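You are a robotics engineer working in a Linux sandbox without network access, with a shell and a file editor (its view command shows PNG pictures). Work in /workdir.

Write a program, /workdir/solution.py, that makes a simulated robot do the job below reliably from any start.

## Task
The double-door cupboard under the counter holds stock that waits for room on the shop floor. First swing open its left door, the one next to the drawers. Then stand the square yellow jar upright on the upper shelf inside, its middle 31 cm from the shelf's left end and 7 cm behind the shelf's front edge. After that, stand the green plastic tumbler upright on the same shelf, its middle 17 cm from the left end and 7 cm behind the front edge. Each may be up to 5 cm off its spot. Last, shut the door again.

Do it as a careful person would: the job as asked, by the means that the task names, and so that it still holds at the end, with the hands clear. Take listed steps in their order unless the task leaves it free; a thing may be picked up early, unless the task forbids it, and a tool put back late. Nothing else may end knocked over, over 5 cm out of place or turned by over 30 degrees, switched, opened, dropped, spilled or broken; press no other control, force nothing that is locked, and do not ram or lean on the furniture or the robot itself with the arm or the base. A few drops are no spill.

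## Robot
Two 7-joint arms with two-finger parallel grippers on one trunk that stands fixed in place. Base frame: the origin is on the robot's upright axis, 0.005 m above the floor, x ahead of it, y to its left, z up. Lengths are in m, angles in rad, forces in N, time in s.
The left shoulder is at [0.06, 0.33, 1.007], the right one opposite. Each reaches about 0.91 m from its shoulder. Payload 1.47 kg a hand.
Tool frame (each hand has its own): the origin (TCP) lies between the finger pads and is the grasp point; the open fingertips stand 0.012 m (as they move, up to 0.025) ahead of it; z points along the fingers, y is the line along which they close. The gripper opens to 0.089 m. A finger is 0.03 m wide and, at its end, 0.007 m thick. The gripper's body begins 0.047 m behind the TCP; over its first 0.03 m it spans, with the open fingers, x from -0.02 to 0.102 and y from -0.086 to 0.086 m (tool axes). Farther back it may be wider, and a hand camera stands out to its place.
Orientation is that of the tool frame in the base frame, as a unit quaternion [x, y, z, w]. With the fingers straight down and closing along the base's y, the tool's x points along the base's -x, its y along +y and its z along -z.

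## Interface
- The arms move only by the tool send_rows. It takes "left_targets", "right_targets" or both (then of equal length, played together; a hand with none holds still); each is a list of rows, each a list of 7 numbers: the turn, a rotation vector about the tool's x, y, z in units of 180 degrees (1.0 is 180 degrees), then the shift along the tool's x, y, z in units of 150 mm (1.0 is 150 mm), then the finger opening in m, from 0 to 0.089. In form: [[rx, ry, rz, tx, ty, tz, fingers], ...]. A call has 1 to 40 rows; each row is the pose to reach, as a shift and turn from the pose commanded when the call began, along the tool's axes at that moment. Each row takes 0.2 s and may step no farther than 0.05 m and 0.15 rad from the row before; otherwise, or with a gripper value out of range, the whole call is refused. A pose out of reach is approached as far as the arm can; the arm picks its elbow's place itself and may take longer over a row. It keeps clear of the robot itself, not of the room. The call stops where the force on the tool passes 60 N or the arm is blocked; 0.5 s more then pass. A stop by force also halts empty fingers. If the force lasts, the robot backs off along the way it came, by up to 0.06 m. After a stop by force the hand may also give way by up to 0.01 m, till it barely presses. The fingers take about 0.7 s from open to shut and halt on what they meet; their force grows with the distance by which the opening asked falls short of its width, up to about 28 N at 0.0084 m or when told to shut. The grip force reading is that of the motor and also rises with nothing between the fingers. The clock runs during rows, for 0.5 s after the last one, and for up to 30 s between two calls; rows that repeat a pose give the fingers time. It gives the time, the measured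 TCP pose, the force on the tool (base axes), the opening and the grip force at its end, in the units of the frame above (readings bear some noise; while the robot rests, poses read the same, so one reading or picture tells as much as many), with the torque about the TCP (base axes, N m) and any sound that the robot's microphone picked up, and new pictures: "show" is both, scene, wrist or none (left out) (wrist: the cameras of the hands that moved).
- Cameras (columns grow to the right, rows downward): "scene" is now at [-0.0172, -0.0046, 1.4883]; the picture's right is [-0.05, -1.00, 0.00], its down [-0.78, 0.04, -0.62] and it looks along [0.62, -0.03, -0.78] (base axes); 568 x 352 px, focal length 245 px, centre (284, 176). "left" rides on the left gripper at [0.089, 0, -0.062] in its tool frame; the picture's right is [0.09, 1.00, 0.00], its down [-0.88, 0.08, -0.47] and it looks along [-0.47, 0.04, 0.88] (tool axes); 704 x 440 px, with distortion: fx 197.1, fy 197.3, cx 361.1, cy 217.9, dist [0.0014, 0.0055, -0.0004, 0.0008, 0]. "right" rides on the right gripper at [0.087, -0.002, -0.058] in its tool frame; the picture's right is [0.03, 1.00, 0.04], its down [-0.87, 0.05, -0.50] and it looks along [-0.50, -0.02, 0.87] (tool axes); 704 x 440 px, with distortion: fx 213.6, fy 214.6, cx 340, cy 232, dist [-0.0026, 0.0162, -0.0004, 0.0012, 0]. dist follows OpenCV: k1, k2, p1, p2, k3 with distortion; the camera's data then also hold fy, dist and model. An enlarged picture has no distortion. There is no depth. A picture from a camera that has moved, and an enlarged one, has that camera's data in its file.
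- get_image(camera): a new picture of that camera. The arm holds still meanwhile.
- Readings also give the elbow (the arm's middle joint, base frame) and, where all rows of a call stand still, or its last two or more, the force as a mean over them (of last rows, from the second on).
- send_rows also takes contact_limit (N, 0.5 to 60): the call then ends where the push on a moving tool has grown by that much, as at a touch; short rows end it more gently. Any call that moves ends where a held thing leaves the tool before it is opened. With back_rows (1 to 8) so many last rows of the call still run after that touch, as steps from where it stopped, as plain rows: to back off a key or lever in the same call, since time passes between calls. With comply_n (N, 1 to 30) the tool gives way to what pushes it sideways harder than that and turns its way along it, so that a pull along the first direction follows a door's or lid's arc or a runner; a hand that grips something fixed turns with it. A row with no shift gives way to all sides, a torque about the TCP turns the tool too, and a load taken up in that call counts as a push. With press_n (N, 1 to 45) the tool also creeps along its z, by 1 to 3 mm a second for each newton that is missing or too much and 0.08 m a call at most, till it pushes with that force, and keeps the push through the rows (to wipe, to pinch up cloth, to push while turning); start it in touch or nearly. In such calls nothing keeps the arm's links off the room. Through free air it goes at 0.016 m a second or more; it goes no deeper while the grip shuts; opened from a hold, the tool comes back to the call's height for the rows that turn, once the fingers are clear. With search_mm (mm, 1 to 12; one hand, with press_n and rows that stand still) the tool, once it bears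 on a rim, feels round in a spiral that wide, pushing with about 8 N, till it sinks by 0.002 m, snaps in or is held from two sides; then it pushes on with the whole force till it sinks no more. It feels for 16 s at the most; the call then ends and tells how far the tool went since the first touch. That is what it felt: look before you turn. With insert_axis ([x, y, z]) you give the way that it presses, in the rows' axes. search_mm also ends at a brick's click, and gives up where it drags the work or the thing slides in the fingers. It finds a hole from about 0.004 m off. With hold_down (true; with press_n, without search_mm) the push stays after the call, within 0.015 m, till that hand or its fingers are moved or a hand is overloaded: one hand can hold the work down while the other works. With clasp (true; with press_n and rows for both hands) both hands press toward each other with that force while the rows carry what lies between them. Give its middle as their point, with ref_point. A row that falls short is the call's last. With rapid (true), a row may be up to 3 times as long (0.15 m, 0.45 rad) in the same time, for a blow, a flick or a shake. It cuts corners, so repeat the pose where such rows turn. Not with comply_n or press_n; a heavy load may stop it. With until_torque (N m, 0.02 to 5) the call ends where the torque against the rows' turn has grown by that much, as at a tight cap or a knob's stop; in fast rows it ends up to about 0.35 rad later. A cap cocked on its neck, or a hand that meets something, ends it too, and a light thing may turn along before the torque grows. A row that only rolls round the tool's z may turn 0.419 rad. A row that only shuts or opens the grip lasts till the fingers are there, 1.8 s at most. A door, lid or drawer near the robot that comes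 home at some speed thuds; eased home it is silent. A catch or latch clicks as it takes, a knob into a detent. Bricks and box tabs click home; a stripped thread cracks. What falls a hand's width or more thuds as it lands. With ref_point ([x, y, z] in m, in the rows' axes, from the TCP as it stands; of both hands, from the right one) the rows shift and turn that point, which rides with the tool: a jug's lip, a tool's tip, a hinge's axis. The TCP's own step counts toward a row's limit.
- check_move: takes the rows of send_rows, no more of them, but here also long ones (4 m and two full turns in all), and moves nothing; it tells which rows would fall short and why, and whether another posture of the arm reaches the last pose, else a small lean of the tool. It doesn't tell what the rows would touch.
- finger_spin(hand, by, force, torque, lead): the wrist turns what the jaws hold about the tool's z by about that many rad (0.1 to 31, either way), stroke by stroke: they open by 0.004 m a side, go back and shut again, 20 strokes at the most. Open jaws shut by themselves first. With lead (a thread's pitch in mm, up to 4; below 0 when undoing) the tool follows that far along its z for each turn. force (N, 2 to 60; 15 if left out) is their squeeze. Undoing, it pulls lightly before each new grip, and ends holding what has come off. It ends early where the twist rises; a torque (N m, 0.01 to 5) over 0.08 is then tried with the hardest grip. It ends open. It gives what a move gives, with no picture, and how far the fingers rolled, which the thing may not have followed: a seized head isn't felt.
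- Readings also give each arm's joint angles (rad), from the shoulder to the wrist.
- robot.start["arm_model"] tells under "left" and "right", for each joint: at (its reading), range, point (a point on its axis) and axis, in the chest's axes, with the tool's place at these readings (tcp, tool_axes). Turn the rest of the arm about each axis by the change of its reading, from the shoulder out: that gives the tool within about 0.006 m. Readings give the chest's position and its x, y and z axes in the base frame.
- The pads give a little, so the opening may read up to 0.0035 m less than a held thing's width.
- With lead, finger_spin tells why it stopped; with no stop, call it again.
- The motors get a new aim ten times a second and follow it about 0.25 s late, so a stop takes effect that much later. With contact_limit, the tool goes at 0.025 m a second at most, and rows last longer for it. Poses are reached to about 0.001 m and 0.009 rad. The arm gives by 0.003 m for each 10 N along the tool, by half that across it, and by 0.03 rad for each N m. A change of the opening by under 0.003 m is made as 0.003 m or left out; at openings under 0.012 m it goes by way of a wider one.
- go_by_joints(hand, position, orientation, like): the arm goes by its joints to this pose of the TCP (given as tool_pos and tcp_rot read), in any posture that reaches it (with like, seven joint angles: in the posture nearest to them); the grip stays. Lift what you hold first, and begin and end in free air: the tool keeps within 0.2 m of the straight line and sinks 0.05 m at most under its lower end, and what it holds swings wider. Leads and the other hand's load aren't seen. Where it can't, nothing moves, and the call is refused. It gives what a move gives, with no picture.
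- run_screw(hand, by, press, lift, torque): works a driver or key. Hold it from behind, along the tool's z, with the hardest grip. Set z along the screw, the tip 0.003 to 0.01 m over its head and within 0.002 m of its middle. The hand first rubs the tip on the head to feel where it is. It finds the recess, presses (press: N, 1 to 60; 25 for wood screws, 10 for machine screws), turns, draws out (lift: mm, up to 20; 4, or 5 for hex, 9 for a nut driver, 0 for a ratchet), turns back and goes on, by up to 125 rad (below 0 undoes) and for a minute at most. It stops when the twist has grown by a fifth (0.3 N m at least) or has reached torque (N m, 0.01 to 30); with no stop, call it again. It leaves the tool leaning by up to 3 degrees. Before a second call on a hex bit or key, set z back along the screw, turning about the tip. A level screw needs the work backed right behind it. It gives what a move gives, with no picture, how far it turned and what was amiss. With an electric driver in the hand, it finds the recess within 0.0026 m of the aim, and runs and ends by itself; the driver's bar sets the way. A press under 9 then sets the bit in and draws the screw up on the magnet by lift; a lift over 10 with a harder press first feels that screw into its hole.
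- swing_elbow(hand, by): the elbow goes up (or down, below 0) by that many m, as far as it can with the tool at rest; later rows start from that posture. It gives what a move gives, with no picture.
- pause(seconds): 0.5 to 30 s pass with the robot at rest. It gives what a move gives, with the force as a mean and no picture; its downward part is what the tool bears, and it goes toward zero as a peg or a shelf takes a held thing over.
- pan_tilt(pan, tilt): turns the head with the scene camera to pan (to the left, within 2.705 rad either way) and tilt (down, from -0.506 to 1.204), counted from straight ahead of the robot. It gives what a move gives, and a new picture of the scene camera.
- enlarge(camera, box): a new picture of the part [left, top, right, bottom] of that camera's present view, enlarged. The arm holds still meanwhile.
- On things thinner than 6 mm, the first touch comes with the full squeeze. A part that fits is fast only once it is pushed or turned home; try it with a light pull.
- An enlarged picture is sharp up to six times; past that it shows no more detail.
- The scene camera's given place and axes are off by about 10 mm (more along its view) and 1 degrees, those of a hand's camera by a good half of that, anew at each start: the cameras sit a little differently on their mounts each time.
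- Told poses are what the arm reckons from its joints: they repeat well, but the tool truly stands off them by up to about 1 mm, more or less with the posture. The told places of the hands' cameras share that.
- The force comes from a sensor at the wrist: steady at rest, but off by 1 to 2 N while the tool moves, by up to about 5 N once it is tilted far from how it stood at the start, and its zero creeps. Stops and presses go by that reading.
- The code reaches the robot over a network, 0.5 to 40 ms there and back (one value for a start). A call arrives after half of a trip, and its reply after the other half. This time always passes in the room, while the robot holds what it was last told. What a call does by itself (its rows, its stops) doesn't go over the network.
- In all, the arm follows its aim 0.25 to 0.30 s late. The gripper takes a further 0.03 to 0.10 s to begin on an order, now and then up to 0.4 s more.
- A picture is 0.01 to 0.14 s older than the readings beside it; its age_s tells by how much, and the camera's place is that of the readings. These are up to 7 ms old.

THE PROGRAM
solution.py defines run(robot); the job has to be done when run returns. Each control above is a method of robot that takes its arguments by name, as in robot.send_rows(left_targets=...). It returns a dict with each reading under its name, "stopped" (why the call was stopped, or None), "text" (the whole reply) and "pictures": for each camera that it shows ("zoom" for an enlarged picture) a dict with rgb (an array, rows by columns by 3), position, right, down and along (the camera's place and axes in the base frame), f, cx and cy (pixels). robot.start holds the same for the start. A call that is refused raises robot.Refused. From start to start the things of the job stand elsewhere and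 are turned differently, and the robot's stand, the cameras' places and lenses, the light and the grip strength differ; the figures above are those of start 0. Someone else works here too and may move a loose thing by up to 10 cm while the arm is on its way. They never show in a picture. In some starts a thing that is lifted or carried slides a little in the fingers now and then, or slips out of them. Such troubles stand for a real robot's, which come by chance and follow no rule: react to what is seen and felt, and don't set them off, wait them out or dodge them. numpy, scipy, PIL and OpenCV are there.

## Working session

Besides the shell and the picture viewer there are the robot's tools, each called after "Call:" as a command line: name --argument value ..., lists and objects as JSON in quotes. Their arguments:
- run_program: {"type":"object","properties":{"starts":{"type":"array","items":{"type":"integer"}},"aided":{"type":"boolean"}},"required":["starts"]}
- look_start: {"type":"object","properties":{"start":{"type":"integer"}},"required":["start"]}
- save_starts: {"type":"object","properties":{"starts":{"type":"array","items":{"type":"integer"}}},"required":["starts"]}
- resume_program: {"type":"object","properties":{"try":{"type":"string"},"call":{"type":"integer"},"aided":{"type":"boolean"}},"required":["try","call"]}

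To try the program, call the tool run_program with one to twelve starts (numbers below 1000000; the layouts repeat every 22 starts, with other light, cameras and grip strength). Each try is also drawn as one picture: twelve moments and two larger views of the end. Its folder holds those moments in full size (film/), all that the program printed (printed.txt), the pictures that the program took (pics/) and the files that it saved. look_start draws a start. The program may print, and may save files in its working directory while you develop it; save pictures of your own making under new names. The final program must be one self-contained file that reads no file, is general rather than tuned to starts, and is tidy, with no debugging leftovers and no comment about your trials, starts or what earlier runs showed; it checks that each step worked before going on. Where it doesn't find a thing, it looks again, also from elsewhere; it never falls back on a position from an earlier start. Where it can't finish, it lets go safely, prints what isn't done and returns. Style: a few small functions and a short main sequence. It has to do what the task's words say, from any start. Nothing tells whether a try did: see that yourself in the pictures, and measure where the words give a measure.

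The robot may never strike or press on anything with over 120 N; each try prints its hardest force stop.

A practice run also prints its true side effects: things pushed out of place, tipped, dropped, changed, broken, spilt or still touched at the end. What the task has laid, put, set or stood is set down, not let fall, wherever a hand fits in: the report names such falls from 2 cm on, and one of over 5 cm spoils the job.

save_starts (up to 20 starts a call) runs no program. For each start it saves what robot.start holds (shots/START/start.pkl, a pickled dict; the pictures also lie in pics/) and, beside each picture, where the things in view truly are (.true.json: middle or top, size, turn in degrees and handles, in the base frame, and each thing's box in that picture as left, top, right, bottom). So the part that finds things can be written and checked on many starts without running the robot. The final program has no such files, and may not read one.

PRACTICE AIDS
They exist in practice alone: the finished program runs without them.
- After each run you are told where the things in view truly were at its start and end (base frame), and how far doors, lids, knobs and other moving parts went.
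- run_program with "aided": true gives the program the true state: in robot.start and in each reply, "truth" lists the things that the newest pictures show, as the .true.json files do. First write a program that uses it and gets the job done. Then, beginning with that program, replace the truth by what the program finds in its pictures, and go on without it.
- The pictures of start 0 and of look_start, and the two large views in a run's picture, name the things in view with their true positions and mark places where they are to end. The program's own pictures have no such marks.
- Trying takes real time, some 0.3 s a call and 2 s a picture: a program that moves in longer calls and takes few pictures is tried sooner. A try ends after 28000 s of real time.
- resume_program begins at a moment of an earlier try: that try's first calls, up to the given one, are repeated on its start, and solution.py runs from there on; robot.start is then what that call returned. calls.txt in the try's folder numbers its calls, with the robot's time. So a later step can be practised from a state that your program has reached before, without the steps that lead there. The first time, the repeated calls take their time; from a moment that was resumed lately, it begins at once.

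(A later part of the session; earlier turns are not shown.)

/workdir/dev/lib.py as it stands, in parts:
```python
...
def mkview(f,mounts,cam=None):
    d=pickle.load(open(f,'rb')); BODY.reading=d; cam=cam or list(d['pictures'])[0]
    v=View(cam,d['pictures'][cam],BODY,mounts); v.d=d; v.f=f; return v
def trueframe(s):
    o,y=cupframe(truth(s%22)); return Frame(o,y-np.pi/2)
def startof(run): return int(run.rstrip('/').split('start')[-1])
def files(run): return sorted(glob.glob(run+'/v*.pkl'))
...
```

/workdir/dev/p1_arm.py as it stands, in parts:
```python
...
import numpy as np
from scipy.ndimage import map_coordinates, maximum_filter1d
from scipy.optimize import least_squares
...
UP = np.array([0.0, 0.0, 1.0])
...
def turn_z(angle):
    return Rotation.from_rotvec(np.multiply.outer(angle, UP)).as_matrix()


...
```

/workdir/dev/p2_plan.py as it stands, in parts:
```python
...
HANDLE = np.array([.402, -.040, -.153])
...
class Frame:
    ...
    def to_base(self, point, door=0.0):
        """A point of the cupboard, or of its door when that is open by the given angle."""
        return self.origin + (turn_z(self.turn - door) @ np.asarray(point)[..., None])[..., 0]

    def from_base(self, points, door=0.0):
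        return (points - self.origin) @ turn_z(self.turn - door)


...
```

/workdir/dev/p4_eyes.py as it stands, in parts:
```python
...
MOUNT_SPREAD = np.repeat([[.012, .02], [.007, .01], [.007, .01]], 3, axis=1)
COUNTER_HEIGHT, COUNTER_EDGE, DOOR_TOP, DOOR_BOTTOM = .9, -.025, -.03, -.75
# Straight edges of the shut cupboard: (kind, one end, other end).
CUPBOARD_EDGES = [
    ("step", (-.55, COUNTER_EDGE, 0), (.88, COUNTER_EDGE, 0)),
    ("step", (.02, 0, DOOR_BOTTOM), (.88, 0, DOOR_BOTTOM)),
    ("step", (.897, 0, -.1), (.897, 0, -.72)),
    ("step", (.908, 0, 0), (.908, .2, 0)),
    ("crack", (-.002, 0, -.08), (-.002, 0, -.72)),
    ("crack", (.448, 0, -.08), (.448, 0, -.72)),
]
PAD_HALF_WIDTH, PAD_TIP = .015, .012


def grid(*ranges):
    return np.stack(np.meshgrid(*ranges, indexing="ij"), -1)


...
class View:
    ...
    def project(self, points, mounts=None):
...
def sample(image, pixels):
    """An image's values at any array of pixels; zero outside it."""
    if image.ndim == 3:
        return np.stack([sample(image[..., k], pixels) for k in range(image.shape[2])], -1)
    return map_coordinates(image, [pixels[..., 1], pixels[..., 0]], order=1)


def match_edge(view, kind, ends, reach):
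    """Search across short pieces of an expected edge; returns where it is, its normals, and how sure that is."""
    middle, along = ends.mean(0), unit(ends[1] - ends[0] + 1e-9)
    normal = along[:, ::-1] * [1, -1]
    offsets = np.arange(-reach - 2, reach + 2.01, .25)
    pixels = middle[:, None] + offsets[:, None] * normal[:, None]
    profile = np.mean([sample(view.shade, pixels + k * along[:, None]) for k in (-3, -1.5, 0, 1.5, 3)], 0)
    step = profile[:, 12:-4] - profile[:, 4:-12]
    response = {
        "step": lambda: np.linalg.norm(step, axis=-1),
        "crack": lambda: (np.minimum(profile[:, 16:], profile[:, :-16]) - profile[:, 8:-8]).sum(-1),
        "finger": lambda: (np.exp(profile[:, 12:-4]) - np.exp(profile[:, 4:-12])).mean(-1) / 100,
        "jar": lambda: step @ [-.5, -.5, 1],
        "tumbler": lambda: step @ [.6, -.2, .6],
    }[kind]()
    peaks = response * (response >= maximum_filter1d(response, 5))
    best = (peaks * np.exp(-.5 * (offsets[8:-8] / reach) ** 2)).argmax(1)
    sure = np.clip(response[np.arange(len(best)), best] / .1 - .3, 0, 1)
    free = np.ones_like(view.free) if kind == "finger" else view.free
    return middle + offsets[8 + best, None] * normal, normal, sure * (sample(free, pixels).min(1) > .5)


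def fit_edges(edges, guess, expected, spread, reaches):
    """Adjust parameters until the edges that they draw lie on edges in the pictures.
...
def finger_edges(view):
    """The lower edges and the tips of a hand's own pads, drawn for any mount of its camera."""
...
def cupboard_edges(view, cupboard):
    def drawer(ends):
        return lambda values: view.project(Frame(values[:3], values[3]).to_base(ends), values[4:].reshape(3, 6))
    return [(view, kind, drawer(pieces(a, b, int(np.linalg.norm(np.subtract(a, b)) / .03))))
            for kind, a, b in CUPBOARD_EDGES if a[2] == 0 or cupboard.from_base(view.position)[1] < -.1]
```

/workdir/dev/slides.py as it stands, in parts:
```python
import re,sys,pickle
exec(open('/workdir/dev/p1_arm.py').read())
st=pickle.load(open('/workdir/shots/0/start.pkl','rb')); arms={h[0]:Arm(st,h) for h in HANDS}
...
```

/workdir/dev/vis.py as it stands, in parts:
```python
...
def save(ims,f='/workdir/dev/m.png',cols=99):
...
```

View /workdir/dev/m.png

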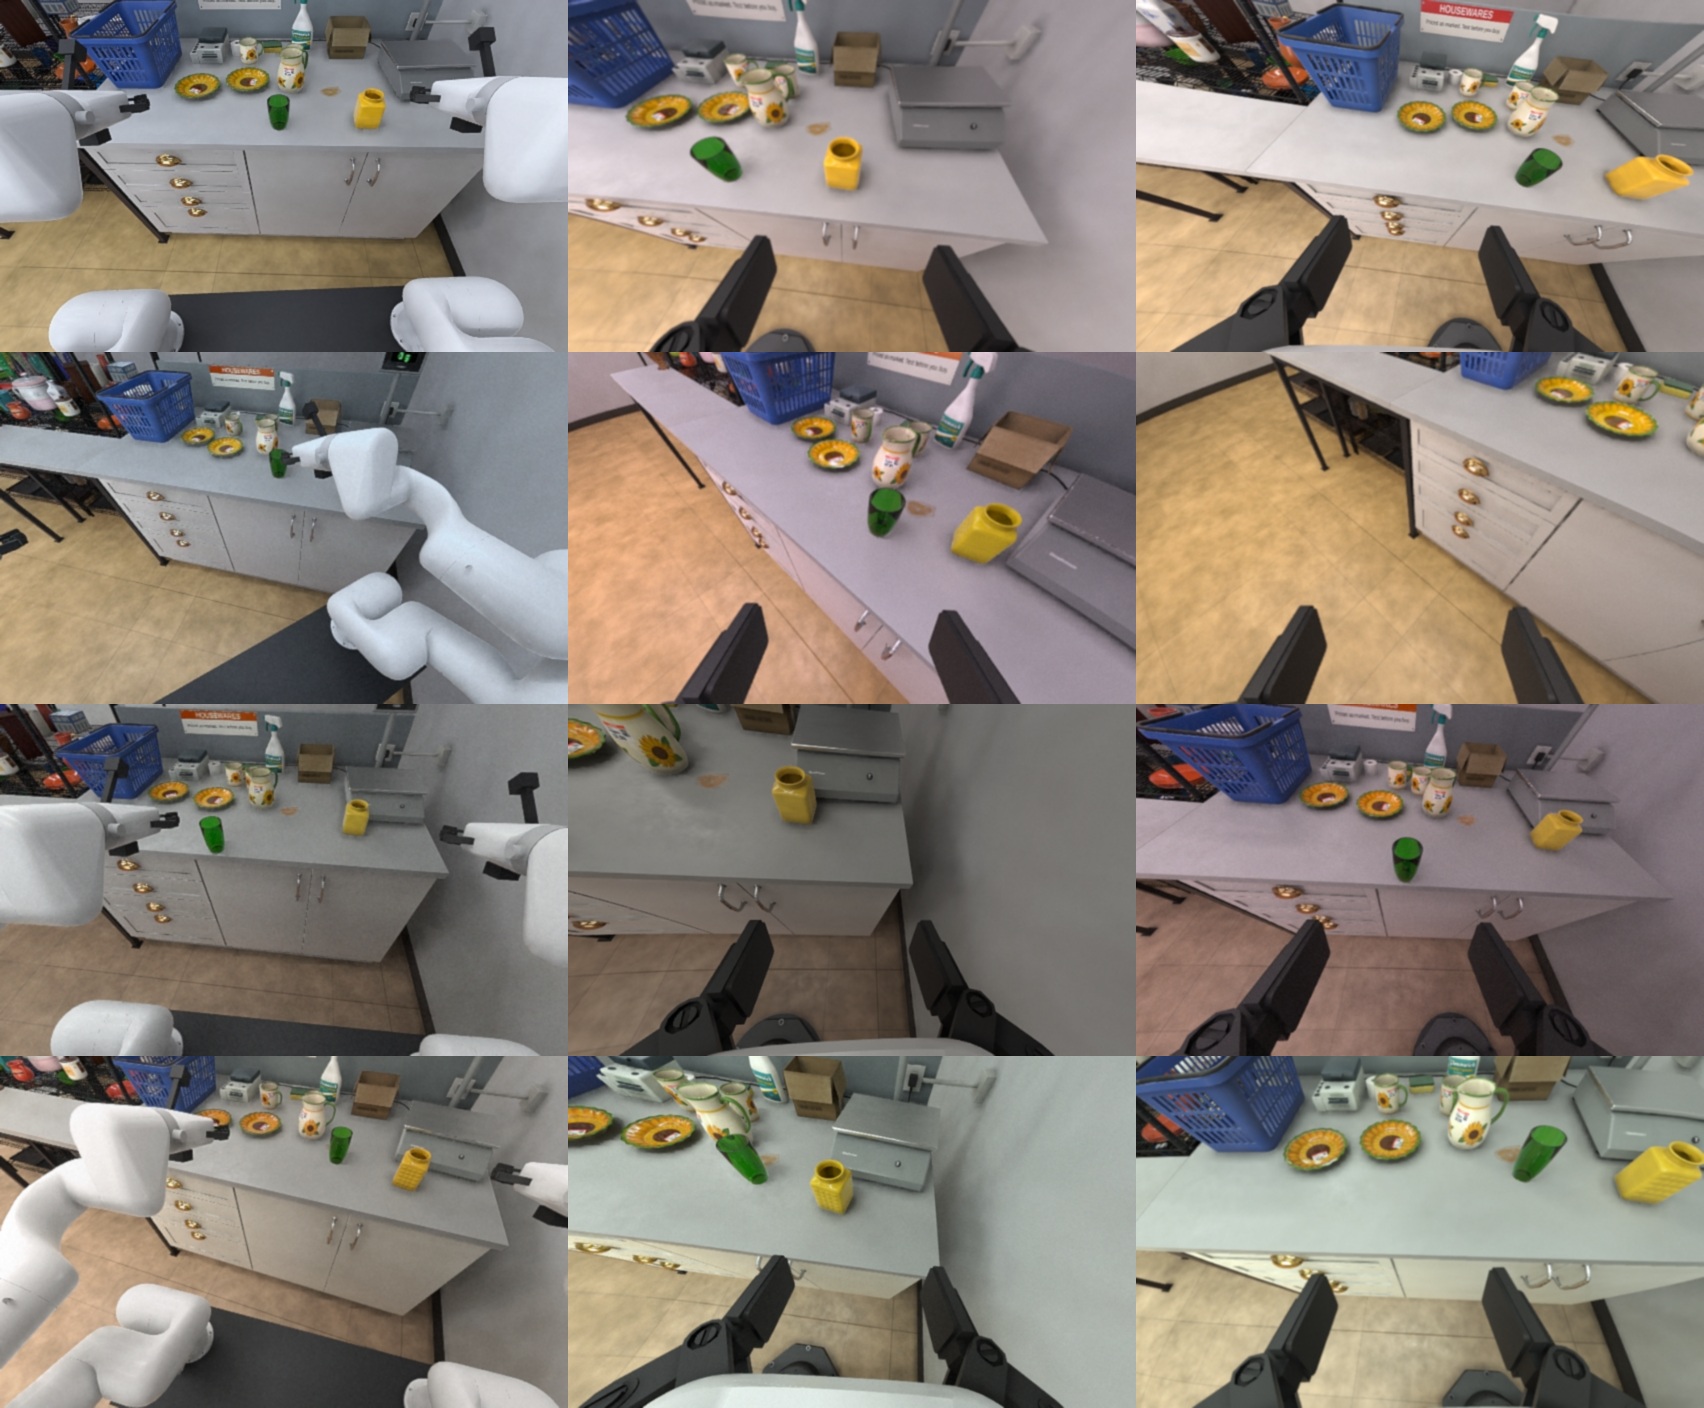

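```bash
cd /workdir/dev && python3 - <<'E'
s=open('p4_eyes.py').read()
s=s.replace("COUNTER_HEIGHT, COUNTER_EDGE, DOOR_TOP, DOOR_BOTTOM = .9, -.025, -.03, -.75","COUNTER_HEIGHT, COUNTER_EDGE, DOOR_TOP, DOOR_BOTTOM = .9, -.0205, -.03, -.751")
s=s.replace('(.897, 0, -.1), (.897, 0, -.72)','(.8975, 0, -.08), (.8975, 0, -.72)').replace('(.908, 0, 0), (.908, .2, 0)','(.91, 0, 0), (.91, .2, 0)')
s=s.replace('(-.002, 0, -.08), (-.002, 0, -.72)','(-.004, 0, -.08), (-.004, 0, -.72)').replace(".015, .012\n",".015, .011\n")
s+='''

def line_strengths(views, kind, lines):
    """How much of an edge the pictures show along each of many parallel lines, 4 mm apart."""
    total = 0
    for view in views:
        pixels = view.project(lines)
        shade, seen = sample(view.shade, pixels), sample(view.free, pixels) > .99
        response = EDGE_KINDS[kind](shade[:-4], shade[2:-2], shade[4:]) * seen[:-4] * seen[4:]
        total = total + maximum_filter1d(maximum_filter1d(np.clip(response - .04, 0, .15), 3, axis=0).sum(1), 5)
    total = np.pad(total, 2, mode="edge")
    return total - median_filter(total, 41)


def best_peaks(scores, count):
    peaks = np.argwhere(scores == maximum_filter(scores, 9))
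    return peaks[np.argsort(-scores[tuple(peaks.T)])[:count]]


def cupboard_guesses(views):
    """Likely places of the cupboard: its front from the level edges, then its hinge from the upright ones."""
    turns, depths, along = np.radians(np.arange(-170, -10)), np.arange(.3, 1.2, .004), np.arange(-1.2, 1.6, .004)
    fronts = np.array([sum(line_strengths(views, "step", Frame(COUNTER_HEIGHT * UP, turn).to_base(
        grid(depths + y, along[::15], [z])[:, :, 0, [1, 0, 2]])) for y, z in [(COUNTER_EDGE, 0), (0, DOOR_BOTTOM)])
        for turn in turns])
    for i, j in best_peaks(fronts, 3):
        front = Frame(turn_z(turns[i]) @ [0, depths[j], COUNTER_HEIGHT], turns[i])
        hinges = sum(line_strengths(views, kind, front.to_base(np.linspace(a, b, 25) + along[:, None, None] * [1, 0, 0]))
                     for kind, a, b in CUPBOARD_EDGES if a[0] == b[0])
        for k, in best_peaks(hinges, 2):
            yield Frame(front.to_base([along[k], 0, 0]), front.turn), fronts[i,j], hinges[k]
'''
s=s.replace('''    step = profile[:, 12:-4] - profile[:, 4:-12]
    response = {
        "step": lambda: np.linalg.norm(step, axis=-1),
        "crack": lambda: (np.minimum(profile[:, 16:], profile[:, :-16]) - profile[:, 8:-8]).sum(-1),
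        "finger": lambda: (np.exp(profile[:, 12:-4]) - np.exp(profile[:, 4:-12])).mean(-1) / 100,
        "jar": lambda: step @ [-.5, -.5, 1],
        "tumbler": lambda: step @ [.6, -.2, .6],
    }[kind]()
''','''    span = 8 if kind == "crack" else 4
    response = EDGE_KINDS[kind](*(np.roll(profile, k, axis=1)[:, 8:-8] for k in (span, 0, -span)))
''')
s=s.replace('''PAD_HALF_WIDTH, PAD_TIP = .015, .011
''','''PAD_HALF_WIDTH, PAD_TIP = .015, .011
# The strength of each kind of edge, from the log colours before, on and after it.
EDGE_KINDS = {
    "step": lambda before, on, after: np.linalg.norm(after - before, axis=-1),
    "crack": lambda before, on, after: (np.minimum(before, after) - on).sum(-1),
    "finger": lambda before, on, after: (np.exp(after) - np.exp(before)).mean(-1) / 100,
    "jar": lambda before, on, after: (after - before) @ [-.5, -.5, 1],
    "tumbler": lambda before, on, after: (after - before) @ [.6, -.2, .6],
}
''')
open('p4_eyes.py','w').write(s)
s=open('p1_arm.py').read()
s=s.replace("map_coordinates, maximum_filter1d","map_coordinates, maximum_filter, maximum_filter1d, median_filter")
open('p1_arm.py','w').write(s)
E
cat > t1.py <<'E'
from lib import *
for r in sorted(glob.glob('/workdir/runs/0[01][089]_*')):
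    m=np.zeros((3,6)); V=[mkview(f,m) for f in files(r)[:3]]; T=trueframe(startof(r)); t=time.time()
    G=list(cupboard_guesses(V))
    print(r[-11:],'%.1fs'%(time.time()-t),' | '.join('%s %.0f f%.0f h%.1f'%(np.int32(T.from_base(g.origin)[:2]*1000),np.degrees(g.turn-T.turn),a,b) for g,a,b in G[:4]))
E
python3 t1.py
```

```text
008_start10 2.7s [ 5 -3] 1 f10 h22.0 | [-458  -11] 1 f10 h13.7 | [-794 -234] 1 f4 h3.1 | [-346 -225] 1 f4 h2.8
/008_start4 2.7s [-3  7] 0 f6 h16.8 | [-459    4] 0 f6 h16.3 | [-3  3] 0 f6 h19.1 | [-459    0] 0 f6 h16.8
/009_start0 2.4s [-4 -1] 1 f11 h8.9 | [47  0] 1 f11 h7.9 | [-838 -202] -0 f6 h2.4 | [-858 -202] -0 f6 h1.8
/009_start1 2.1s [ -9 -11] -0 f7 h13.2 | [-461   -8] -0 f7 h9.5 | [-585  513] 2 f4 h2.4 | [-277  522] 2 f4 h2.3
009_start11 2.0s [ 7 -4] -1 f8 h13.3 | [-440    0] -1 f8 h10.8 | [ -24 -201] 1 f3 h2.0 | [  -4 -201] 1 f3 h1.8
/009_start2 2.0s [-1 13] 0 f8 h14.2 | [-453   13] 0 f8 h10.8 | [-570  620] 0 f3 h1.7 | [-290  621] 0 f3 h1.4
/009_start3 1.9s [-4 -2] 0 f7 h14.1 | [-460   -6] 0 f7 h12.0 | [-454  218] 0 f3 h4.9 | [ 21 222] 0 f3 h3.8
/009_start5 2.0s [5 0] 1 f9 h14.8 | [-438   -4] 1 f9 h12.9 | [ 12 111] 1 f3 h5.5 | [-431  107] 1 f3 h5.2
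/009_start6 2.4s [0 6] 1 f11 h21.7 | [-452    1] 1 f11 h12.7 | [-862 -215] 1 f7 h2.9 | [-410 -210] 1 f7 h2.4
/009_start7 2.2s [10  8] 0 f10 h16.0 | [-449    5] 0 f10 h11.1 | [ 123 -207] 0 f7 h3.0 | [ -44 -208] 0 f7 h2.4
/009_start8 2.0s [  0 -18] -0 f8 h10.4 | [-456  -15] -0 f8 h9.1 | [-11 129] -0 f3 h5.5 | [-463  132] -0 f3 h5.2
/009_start9 2.2s [31  6] 0 f11 h13.7 | [-436    3] 0 f11 h11.4 | [-304  392] -1 f4 h4.2 | [-768  397] -1 f4 h2.3
010_start12 2.4s [10  0] 2 f6 h15.6 | [-445  -17] 2 f6 h14.0 | [-523 -225] -2 f3 h2.7 | [-783 -217] -2 f3 h2.5
010_start18 2.3s [6 5] -1 f10 h20.3 | [-441   13] -1 f10 h9.8 | [-471 -197] -0 f4 h2.4 | [-511 -197] -0 f4 h2.3
010_start20 2.2s [5 5] 1 f10 h13.5 | [-457   -2] 1 f10 h10.6 | [-14 314] -0 f5 h3.1 | [ 53 314] -0 f5 h2.6
010_start26 2.0s [-455   -3] 0 f8 h15.0 | [-3  0] 0 f8 h14.1 | [-108 -448] 77 f3 h6.5 | [-7  3] 77 f3 h5.9
```

```bash
cd /workdir/dev && cat > t2.py <<'E'
from lib import *
ims=[]
for r in ['009_start0','009_start9','010_start26','008_start4']:
    r='/workdir/runs/'+r
    m=np.zeros((3,6)); V=[mkview(f,m) for f in files(r)[:3]]; T=trueframe(startof(r))
    for v in V:
        P=T.to_base(grid(np.arange(0.02,-.8,-.003),np.arange(-.7,1.1,.003),[0])[:,:,0,[1,2,0]])
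        px=v.project(P); ims.append(np.uint8(sample(v.rgb,px)*(.5+.5*sample(v.free,px))[...,None]))
save(ims,cols=3)
E
python3 t2.py
```

```text
(no output)
```

View /workdir/dev/m.png

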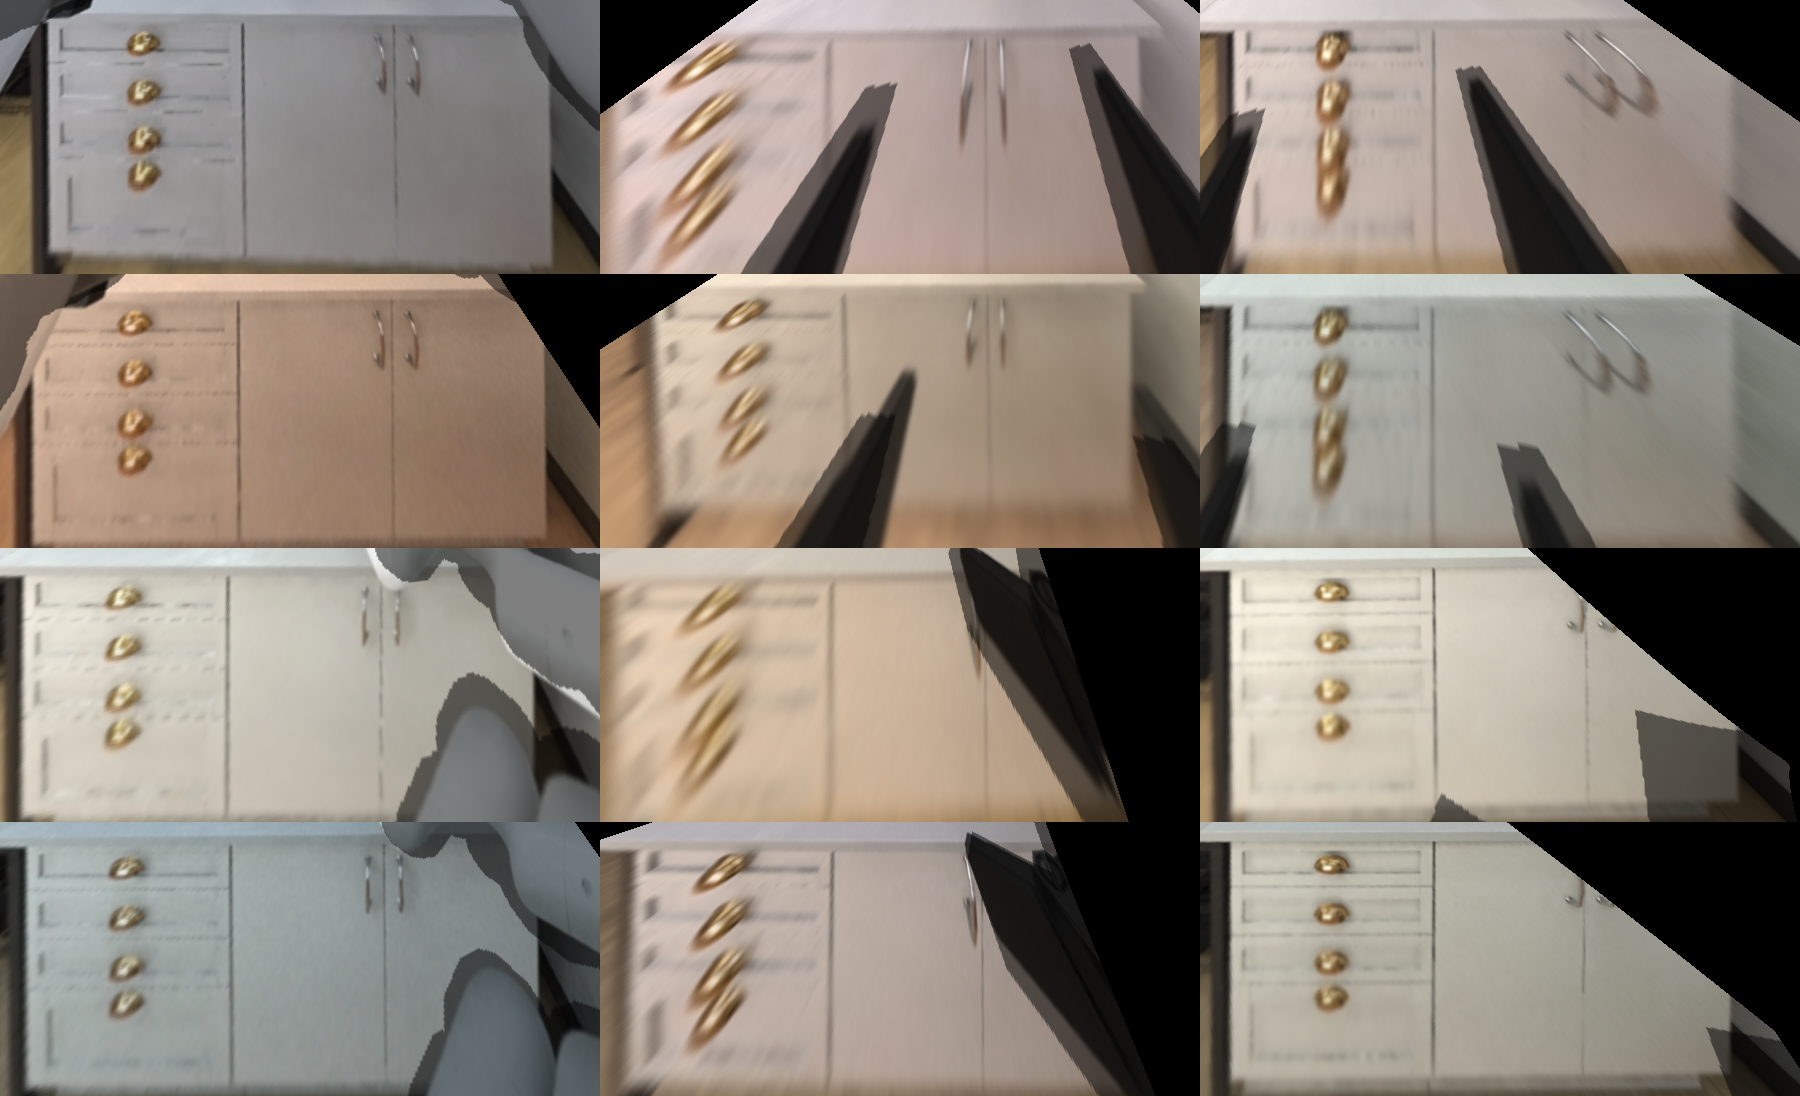

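```bash
cd /workdir/dev && python3 - <<'E'
s=open('p4_eyes.py').read()
s=s.replace('''    ("step", (.91, 0, 0)''','''    ("step", (-.61, 0, -.08), (-.61, 0, -.72)),
    ("step", (.91, 0, 0)''')
s=s.replace(".sum(1), 5)",".sum(1), 11)").replace("    total = np.pad(total, 2, mode=\"edge\")\n    return total - median_filter(total, 41)","    total = np.pad(gaussian_filter1d(total, 2), 2, mode=\"edge\")\n    return total - median_filter(total, 61)").replace("maximum_filter(scores, 9)","maximum_filter(scores, 21)")
open('p4_eyes.py','w').write(s)
s=open('p1_arm.py').read()
s=s.replace("import map_coordinates","import gaussian_filter1d, map_coordinates")
open('p1_arm.py','w').write(s)
E
cat > t1.py <<'E'
from lib import *
for r in sorted(glob.glob('/workdir/runs/0[01][089]_*')):
    m=np.zeros((3,6)); V=[mkview(f,m) for f in files(r)[:3]]; T=trueframe(startof(r)); t=time.time()
    F=[finger_edges(v) for v in V[1:]]
    m.flat,n=fit_edges(lambda _:F,m.ravel().copy(),0,MOUNT_SPREAD.ravel(),(40,20,8,3))
    G=list(cupboard_guesses(V))
    print(r[-11:],'%.1fs'%(time.time()-t),np.int32(n),' | '.join('%s %.0f f%.0f h%.1f'%(np.int32(T.from_base(g.origin)[:2]*1000),np.degrees(g.turn-T.turn),a,b) for g,a,b in G[:3]))
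    for g,a,b in G[:2]:
        x0=np.r_[g.origin,g.turn,m.ravel()]; t=time.time()
        x,n=fit_edges(lambda x:F+[e for v in V for e in cupboard_edges(v,g)],x0,np.r_[x0[:4],np.zeros(18)],np.r_[.1,.1,.01,.1,MOUNT_SPREAD.ravel()],(12,8,5,3))
        print('     ',np.round(T.from_base(x[:3])*1000,1),'%.2f'%np.degrees(x[3]-T.turn),np.int32(n[:2]),np.int32(n[2:]).reshape(3,-1).tolist(),'%.1fs'%(time.time()-t))
E
python3 t1.py
```

```text
008_start10 2.6s [34 41] [5 0] 1 f11 h24.5 | [-458   -7] 1 f11 h14.2 | [-798 -230] 1 f7 h3.1
      [ 0.9 -0.4 -2.3] 0.14 [33 41] [[29, 20, 20, 16, 0, 21, 21], [31, 28, 21, 10, 6, 21, 21], [38, 28, 17, 21, 0, 21, 10]] 1.2s
      [-450.8   -0.7   -3.5] 0.11 [33 41] [[20, 15, 16, 0, 0, 1, 21], [16, 28, 20, 0, 0, 0, 21], [38, 28, 10, 0, 0, 0, 21]] 1.4s
/008_start4 2.6s [47 40] [-3  3] 0 f6 h21.1 | [-463    0] 0 f6 h16.1 | [-473 -219] 0 f5 h4.6
      [-0.   0.9 -2.2] -0.05 [47 40] [[31, 1, 5, 21, 0, 21, 21], [30, 23, 0, 21, 0, 20, 15], [25, 10, 3, 21, 0, 21, 12]] 1.4s
      [-451.8  -23.9    0.7] 1.69 [47 40] [[26, 18, 18, 14, 0, 0, 21], [14, 15, 15, 12, 0, 10, 14], [14, 15, 14, 8, 0, 0, 21]] 1.4s
/009_start0 2.5s [47 48] [ 17 -14] -0 f11 h15.6 | [-438  -12] -0 f11 h8.1 | [-834 -206] -0 f7 h2.5
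      [ 1.7  0.3 -2.2] -0.03 [47 48] [[41, 28, 16, 21, 0, 21, 19], [36, 26, 7, 15, 6, 9, 20], [36, 16, 17, 7, 0, 21, 3]] 0.9s
      [-443.1   -3.     0.1] 0.15 [47 48] [[29, 28, 14, 0, 1, 0, 21], [20, 18, 12, 0, 0, 0, 9], [28, 21, 3, 0, 0, 0, 21]] 1.5s
/009_start1 2.6s [48 46] [-17  -8] 1 f8 h15.2 | [-465  -14] 1 f8 h9.4 | [-598  533] 2 f4 h2.3Traceback (most recent call last):
  File "/workdir/dev/t1.py", line 11, in <module>
    print('     ',np.round(T.from_base(x[:3])*1000,1),'%.2f'%np.degrees(x[3]-T.turn),np.int32(n[:2]),np.int32(n[2:]).reshape(3,-1).tolist(),'%.1fs'%(time.time()-t))
                                                                                                     ~~~~~~~~~~~~~~~~~~~~~~~^^^^^^
ValueError: cannot reshape array of size 16 into shape (3,newaxis)
```

```bash
cd /workdir/dev && cat > t1.py <<'E'
from lib import *
for r in sorted(glob.glob('/workdir/runs/0[01][089]_*')):
    m=np.zeros((3,6)); V=[mkview(f,m) for f in files(r)[:3]]; T=trueframe(startof(r)); t=time.time()
    F=[finger_edges(v) for v in V[1:]]
    m.flat,n=fit_edges(lambda _:F,m.ravel().copy(),0,MOUNT_SPREAD.ravel(),(40,20,8,3))
    G=list(cupboard_guesses(V)); out=[]
    for g,a,b in G[:2]:
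        x0=np.r_[g.origin,g.turn,m.ravel()]; t=time.time()
        x,n=fit_edges(lambda x:F+[e for v in V for e in cupboard_edges(v,g)],x0,np.r_[x0[:4],np.zeros(18)],np.r_[.1,.1,.01,.1,MOUNT_SPREAD.ravel()],(12,8,5,3))
        out.append('h%.0f %s %.2f n%d %s'%(b,np.round(T.from_base(x[:3])*1000,1),np.degrees(x[3]-T.turn),sum(n[2:]),np.int32(n[2:9])))
    print(r[-11:],out[0],'||',out[1][:36])
E
python3 t1.py
```

```text
008_start10 h24 [ 0.9 -0.4 -2.3] 0.14 n400 [29 20 20 16  0 21 21] || h14 [-450.8   -0.7   -3.5] 0.11 n257
/008_start4 h21 [-0.   0.9 -2.2] -0.05 n302 [31  1  5 21  0 21 21] || h16 [-451.8  -23.9    0.7] 1.69 n251
/009_start0 h16 [ 1.7  0.3 -2.2] -0.03 n368 [41 28 16 21  0 21 19] || h8 [-443.1   -3.     0.1] 0.15 n229 
/009_start1 h15 [-1.2  1.5 -4. ] 0.08 n243 [46 17  0 18  5 21 21] || h9 [-454.5    2.2   -4.7] 0.01 n220 
009_start11 h15 [ 0.2  1.5 -3.3] 0.24 n242 [43 19  6 21  0 21 21] || h11 [-450.5   -3.5   -2.8] 0.38 n235
/009_start2 h15 [-2.   0.1 -2.2] -0.04 n263 [46 19  0 21  4 21 21] || h10 [-453.6   -0.2   -3.3] 0.04 n230
/009_start3 h16 [ 0.2  0.7 -0.9] 0.10 n320 [38 21  8 21  0 21 20] || h12 [-450.    -7.7    1.4] 0.70 n328
/009_start5 h13 [ -0.7 -10.2  -2.5] 0.19 n228 [46 19  5 21  0 21 21] || h11 [-449.5  -17.7    1.3] 0.86 n224
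/009_start6 h20 [ 0.2  0.2 -2.3] 0.15 n371 [35 11 20 16  0 21 21] || h13 [-451.    -0.7   -4.3] 0.25 n254
/009_start7 h20 [-1.3 -0.4 -1.7] 0.14 n366 [31 28 21  7  1 21 19] || h12 [-453.4   -3.8    2.1] 0.12 n226
/009_start8 h13 [ 0.  -2.9 -2.3] 0.26 n241 [44 18  4 21  0 21 21] || h10 [-449.7  -11.4    1.5] 0.65 n245
/009_start9 h23 [ 2.4 -0.2 -2.4] -0.00 n401 [36 25 17 16  0 21 21] || h10 [-451.1    0.8   -7.4] 0.21 n250
010_start12 h18 [-0.3 -0.9 -1.5] 0.11 n256 [29  2  4 21  6 21 17] || h13 [-449.3  -14.4    6.4] 0.96 n262
010_start18 h21 [ 0.3  0.8 -1.8] -0.03 n357 [38 28 21  9  6 21 21] || h10 [-449.5   -0.9   -3.9] 0.21 n219
010_start20 h22 [-0.6  0.8 -2. ] 0.02 n327 [28 28 21  3  6 21 21] || h11 [-453.9   -9.1   -4.7] 0.79 n209
010_start26 h19 [ 0.2 -0.5 -3.1] 0.11 n307 [32 15  5 21  0 21 21] || h13 [-445.8  -21.1    5.4] 1.43 n284
```

```bash
cd /workdir/dev && python3 - <<'E'
s=open('p4_eyes.py').read()
i=s.index('def cupboard_guesses')
s=s[:i]+'''def search_cupboard(views):
    """A first guess at the cupboard: its front from the level edges, then its hinge from the upright ones."""
    turns, depths, along = np.radians(np.arange(-170, -10)), np.arange(.3, 1.2, .004), np.arange(-1.2, 1.6, .004)

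    def level(turn, y, z):
        lines = grid(along[::15], depths + y, [COUNTER_HEIGHT + z])[:, :, 0].swapaxes(0, 1)
        return line_strengths(views, "step", lines @ turn_z(turn).T)

    def upright(kind, x):
        return line_strengths(views, kind, front.to_base(grid(along + x, [0], np.linspace(-.08, -.72, 25))[:, 0]))

    fronts = np.array([level(turn, COUNTER_EDGE, 0) + level(turn, 0, DOOR_BOTTOM) for turn in turns])
    i, j = np.unravel_index(fronts.argmax(), fronts.shape)
    front = Frame(turn_z(turns[i]) @ [0, depths[j], COUNTER_HEIGHT], turns[i])
    hinges = sum(upright(kind, a[0]) for kind, a, b in CUPBOARD_EDGES if a[2] != b[2])
    drawer_pulls, plain_door = (maximum_filter1d(upright("step", x), 40) for x in (-.31, .16))
    H=hinges + 2 * (drawer_pulls - plain_door); k=H.argmax(); global DBG; DBG=H[k], H[np.abs(along-along[k])>.08].max()
    return Frame(front.to_base([along[np.argmax(hinges + 2 * (drawer_pulls - plain_door))], 0, 0]), front.turn)
'''
i=s.index('def best_peaks'); j=s.index('def search_cupboard'); s=s[:i]+s[j:]
s=s.replace('(-.55, COUNTER_EDGE, 0), (.88, COUNTER_EDGE, 0)','(-.55, COUNTER_EDGE, -.002), (.88, COUNTER_EDGE, -.002)').replace("if a[2] == 0 or","if a[2] > DOOR_TOP or")
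open('p4_eyes.py','w').write(s)
E
cat > t1.py <<'E'
from lib import *
for r in sorted(glob.glob('/workdir/runs/0[01][089]_*')):
    m=np.zeros((3,6)); V=[mkview(f,m) for f in files(r)[:3]]; T=trueframe(startof(r)); t=time.time()
    F=[finger_edges(v) for v in V[1:]]
    m.flat,n=fit_edges(lambda _:F,m.ravel().copy(),0,MOUNT_SPREAD.ravel(),(40,20,8,3))
    g=search_cupboard(V); out=['%s %s'%(np.int32(DBG),np.int32(T.from_base(g.origin)[:2]*1000))]
    x=np.r_[g.origin,g.turn,m.ravel()]
    for k in range(2):
        x,n=fit_edges(lambda x:F+[e for v in V for e in cupboard_edges(v,g)],x,np.r_[g.origin,g.turn,np.zeros(18)],np.r_[.1,.1,.01,.1,MOUNT_SPREAD.ravel()],(12,8,5,3))
        out.append('%s %.2f %s'%(np.round(T.from_base(x[:3])*1000,1),np.degrees(x[3]-T.turn),np.round(T.from_base(Frame(x[:3],x[3]).to_base(HANDLE))*1000-HANDLE*1000,1)[:2]))
        if '010_' in r: break
        V.append(mkview(files(r)[5],m))
    print(r[-11:],' | '.join(out),np.int32(n[-7:]))
E
python3 t1.py
```

```text
Traceback (most recent call last):
  File "/workdir/dev/t1.py", line 6, in <module>
    g=search_cupboard(V); out=['%s %s'%(np.int32(DBG),np.int32(T.from_base(g.origin)[:2]*1000))]
                                                 ^^^
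NameError: name 'DBG' is not defined
```

```bash
cd /workdir/dev && sed -i 's/np.int32(DBG)/np.int32(lib.DBG)/; 1a import lib' t1.py && python3 t1.py
```

```text
008_start10 [24 13] [5 0] | [ 0.6  0.3 -0.9] 0.15 [0.7 1.4] | [ 0.9  0.2 -0.8] 0.13 [1.  1.2] [ 0 18 20  0  0  3 19]
/008_start4 [23 16] [-3  3] | [-0.1  1.1 -0.5] -0.03 [-0.1  0.9] | [ 0.3  1.  -0.6] 0.01 [0.3 1.1] [ 0 16 16  0  0 13 21]
/009_start0 [17  7] [ 17 -14] | [ 1.7  1.  -1.3] -0.04 [1.7 0.7] | [ 1.9  0.4 -0.8] -0.10 [ 1.8 -0.3] [ 0 13 20  0  0  0 20]
/009_start1 [14  9] [-17  -8] | [-1.3  1.6 -2. ] 0.08 [-1.2  2.2] | [-0.8  0.4 -1.5] 0.07 [-0.7  0.8] [ 0 15 11  0  0 13 21]
009_start11 [17 11] [7 3] | [ 0.2  1.6 -1.4] 0.25 [0.4 3.4] | [-0.1  0.2 -0.8] 0.02 [-0.   0.3] [ 0 17 17  0  0 14 21]
/009_start2 [13 10] [2 9] | [-2.   0.3 -0.2] -0.05 [-2. -0.] | [-0.8  0.7 -0.1] -0.02 [-0.8  0.6] [ 0 14 21  0  0  2 20]
/009_start3 [18 13] [0 1] | [0.2 0.7 1. ] 0.11 [0.3 1.5] | [0.8 0.3 1.2] 0.02 [0.8 0.4] [ 0 17 16  0  0  0 21]
/009_start5 [14 11] [  3 -10] | [ -0.7 -11.   -0.8] 0.23 [-0.5 -9.4] | [ 1.1 -0.2 -0.8] 0.12 [1.2 0.7] [ 0 15 19  0  0  4 20]
/009_start6 [20 12] [3 6] | [ 0.1  0.8 -0.8] 0.17 [0.2 2. ] | [ 0.9 -0.8  0.9] 0.10 [ 1.  -0.1] [ 0 15 17  0  0 13 21]
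/009_start7 [17 10] [-9  8] | [-1.7  0.1 -0.2] 0.14 [-1.6  1.1] | [ 0.2 -0.2 -0.1] 0.13 [0.2 0.7] [ 0 17 16  0  0 12 21]
/009_start8 [14 13] [ -2 -18] | [-0.  -3.  -0.4] 0.29 [ 0.2 -1. ] | [-0.5 -2.1 -0.4] 0.30 [-0.3 -0. ] [ 0 13 18  0  0  0 20]
/009_start9 [20 12] [15 -1] | [ 2.3  0.6 -1.3] 0.01 [2.3 0.6] | [ 0.5  0.6 -1.1] 0.02 [0.5 0.7] [ 0 14 20  0  0  0 18]
010_start12 [19 13] [3 3] | [-0.4 -0.7  0.3] 0.12 [-0.3  0.1] [23  0  0 21  0 15 11]
010_start18 [20 12] [16 -1] | [ 0.4  1.  -0.1] -0.03 [0.4 0.8] [38 16 18 16  0 21  2]
010_start20 [18 12] [-2  6] | [-0.4  1.1 -0.2] 0.02 [-0.4  1.3] [41 22 19 20  6 14  5]
010_start26 [21 13] [-3  0] | [ 0.2 -0.4 -1.3] 0.11 [0.2 0.3] [28 15  0 21  0 20 16]
```

```bash
cd /workdir/dev && cat > t2.py <<'E'
from lib import *
import lib
import matplotlib; matplotlib.use('Agg'); import matplotlib.pyplot as plt
fig,ax=plt.subplots(4,3,figsize=(18,10))
lib.median_filter=lambda a,n:0
for i,r in enumerate(['009_start8','009_start5']):
    r='/workdir/runs/'+r
    m=np.zeros((3,6)); V=[mkview(f,m) for f in files(r)[:3]]; T=trueframe(startof(r))
    X=np.arange(-1.2,1.1,.004)
    for j,v in enumerate(V):
        P=T.to_base(grid(np.arange(0.02,-.8,-.004),X,[0])[:,:,0,[1,2,0]])
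        px=v.project(P); ax[2*i,j].imshow(np.uint8(sample(v.rgb,px)*(.5+.5*sample(v.free,px))[...,None]),aspect='auto')
        for k in('step','crack'): ax[2*i+1,j].plot(X,line_strengths([v],k,T.to_base(grid(X,[0],np.linspace(-.08,-.72,25))[:,0])))
        ax[2*i+1,j].set_xlim(X[0],X[-1])
plt.tight_layout();plt.savefig('m.png',dpi=80)
E
python3 t2.py
```

```text
Traceback (most recent call last):
  File "/workdir/dev/t2.py", line 3, in <module>
    import matplotlib; matplotlib.use('Agg'); import matplotlib.pyplot as plt
    ^^^^^^^^^^^^^^^^^
ModuleNotFoundError: No module named 'matplotlib'
```

View /workdir/dev/m.png

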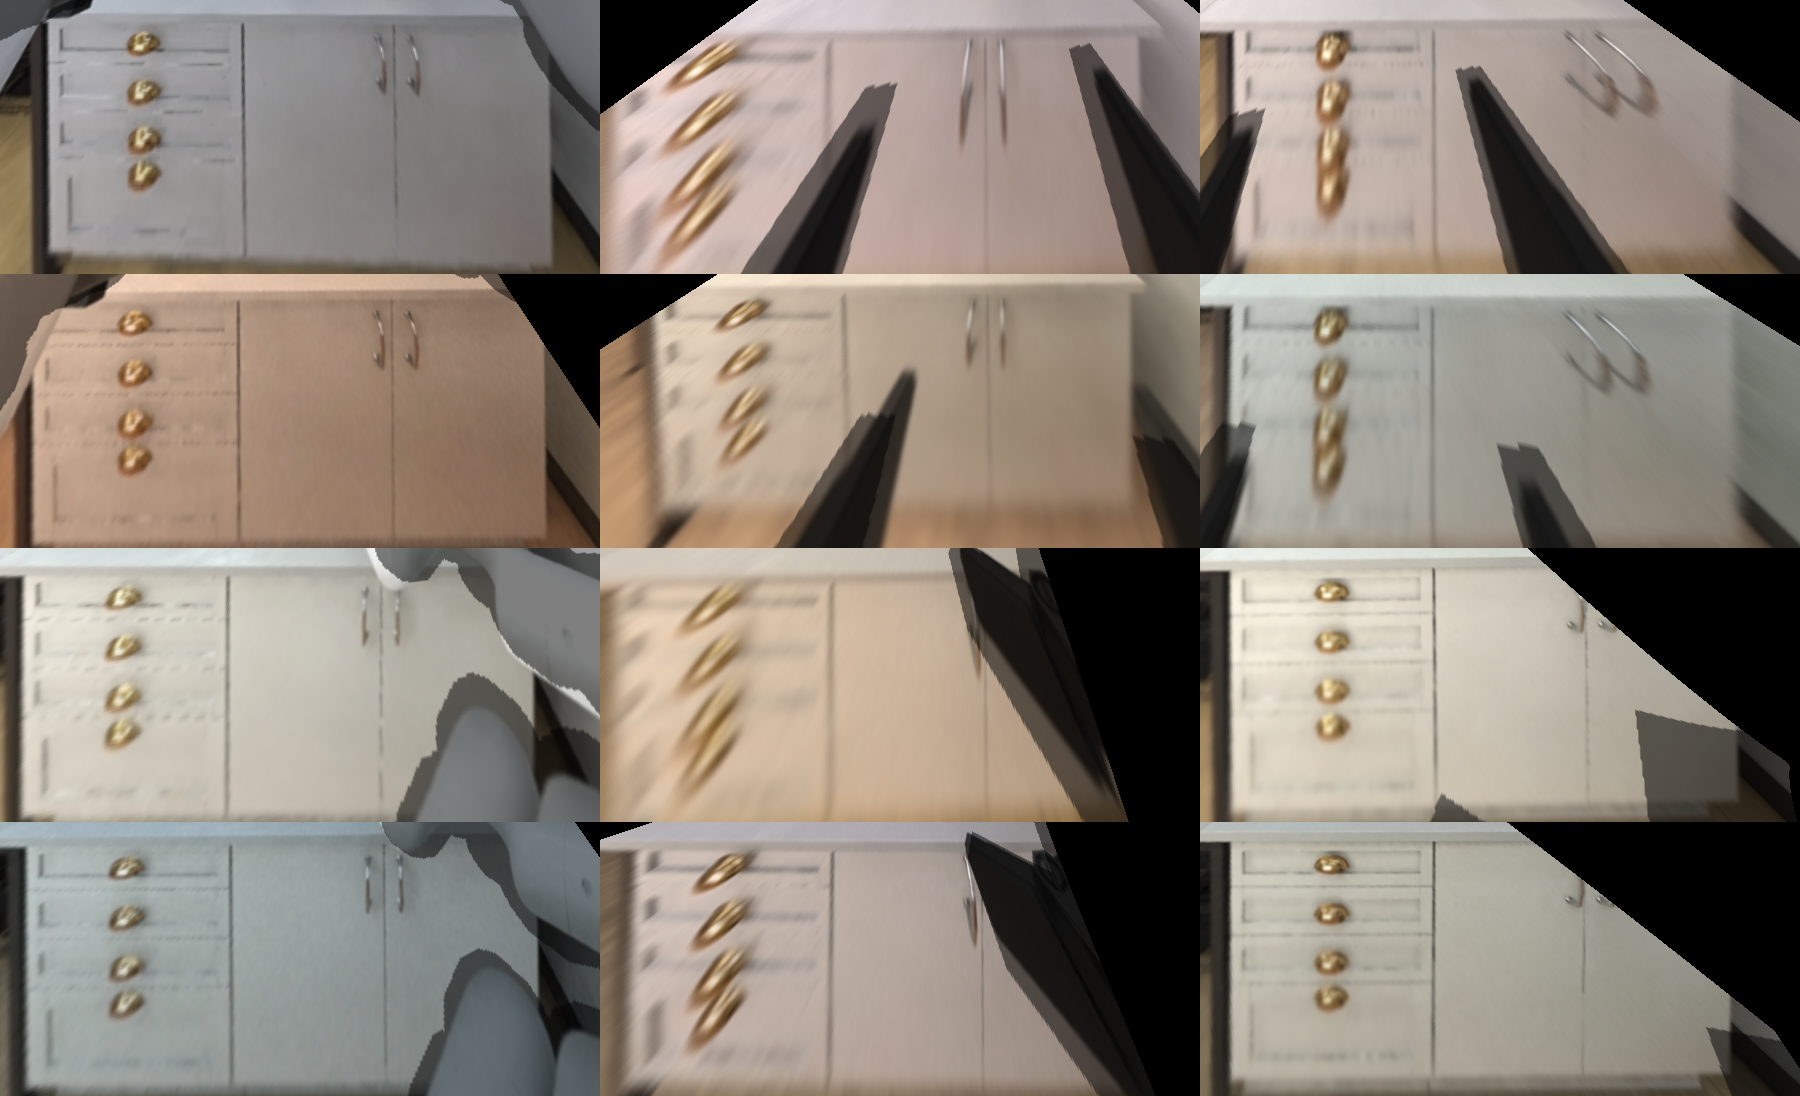

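```bash
cd /workdir/dev && cat > t2.py <<'E'
from lib import *
import lib
lib.median_filter=lambda a,n:0
ims=[]
for i,r in enumerate(['009_start8','009_start5']):
    r='/workdir/runs/'+r
    m=np.zeros((3,6)); V=[mkview(f,m) for f in files(r)[:3]]; T=trueframe(startof(r))
    X=np.arange(-1.0,1.1,.004)
    for j,v in enumerate(V):
        P=T.to_base(grid(np.arange(0.02,-.8,-.004),X,[0])[:,:,0,[1,2,0]])
        px=v.project(P); im=np.uint8(sample(v.rgb,px)*(.5+.5*sample(v.free,px))[...,None]).copy()
        for k,c in(('step',(255,0,0)),('crack',(0,255,0))):
            y=line_strengths([v],k,T.to_base(grid(X,[0],np.linspace(-.08,-.72,25))[:,0]))
            cv2.polylines(im,[np.int32(np.c_[np.arange(len(X)),200-40*y])],False,c)
        ims.append(im)
save(ims,cols=3)
E
python3 t2.py
```

```text
(no output)
```

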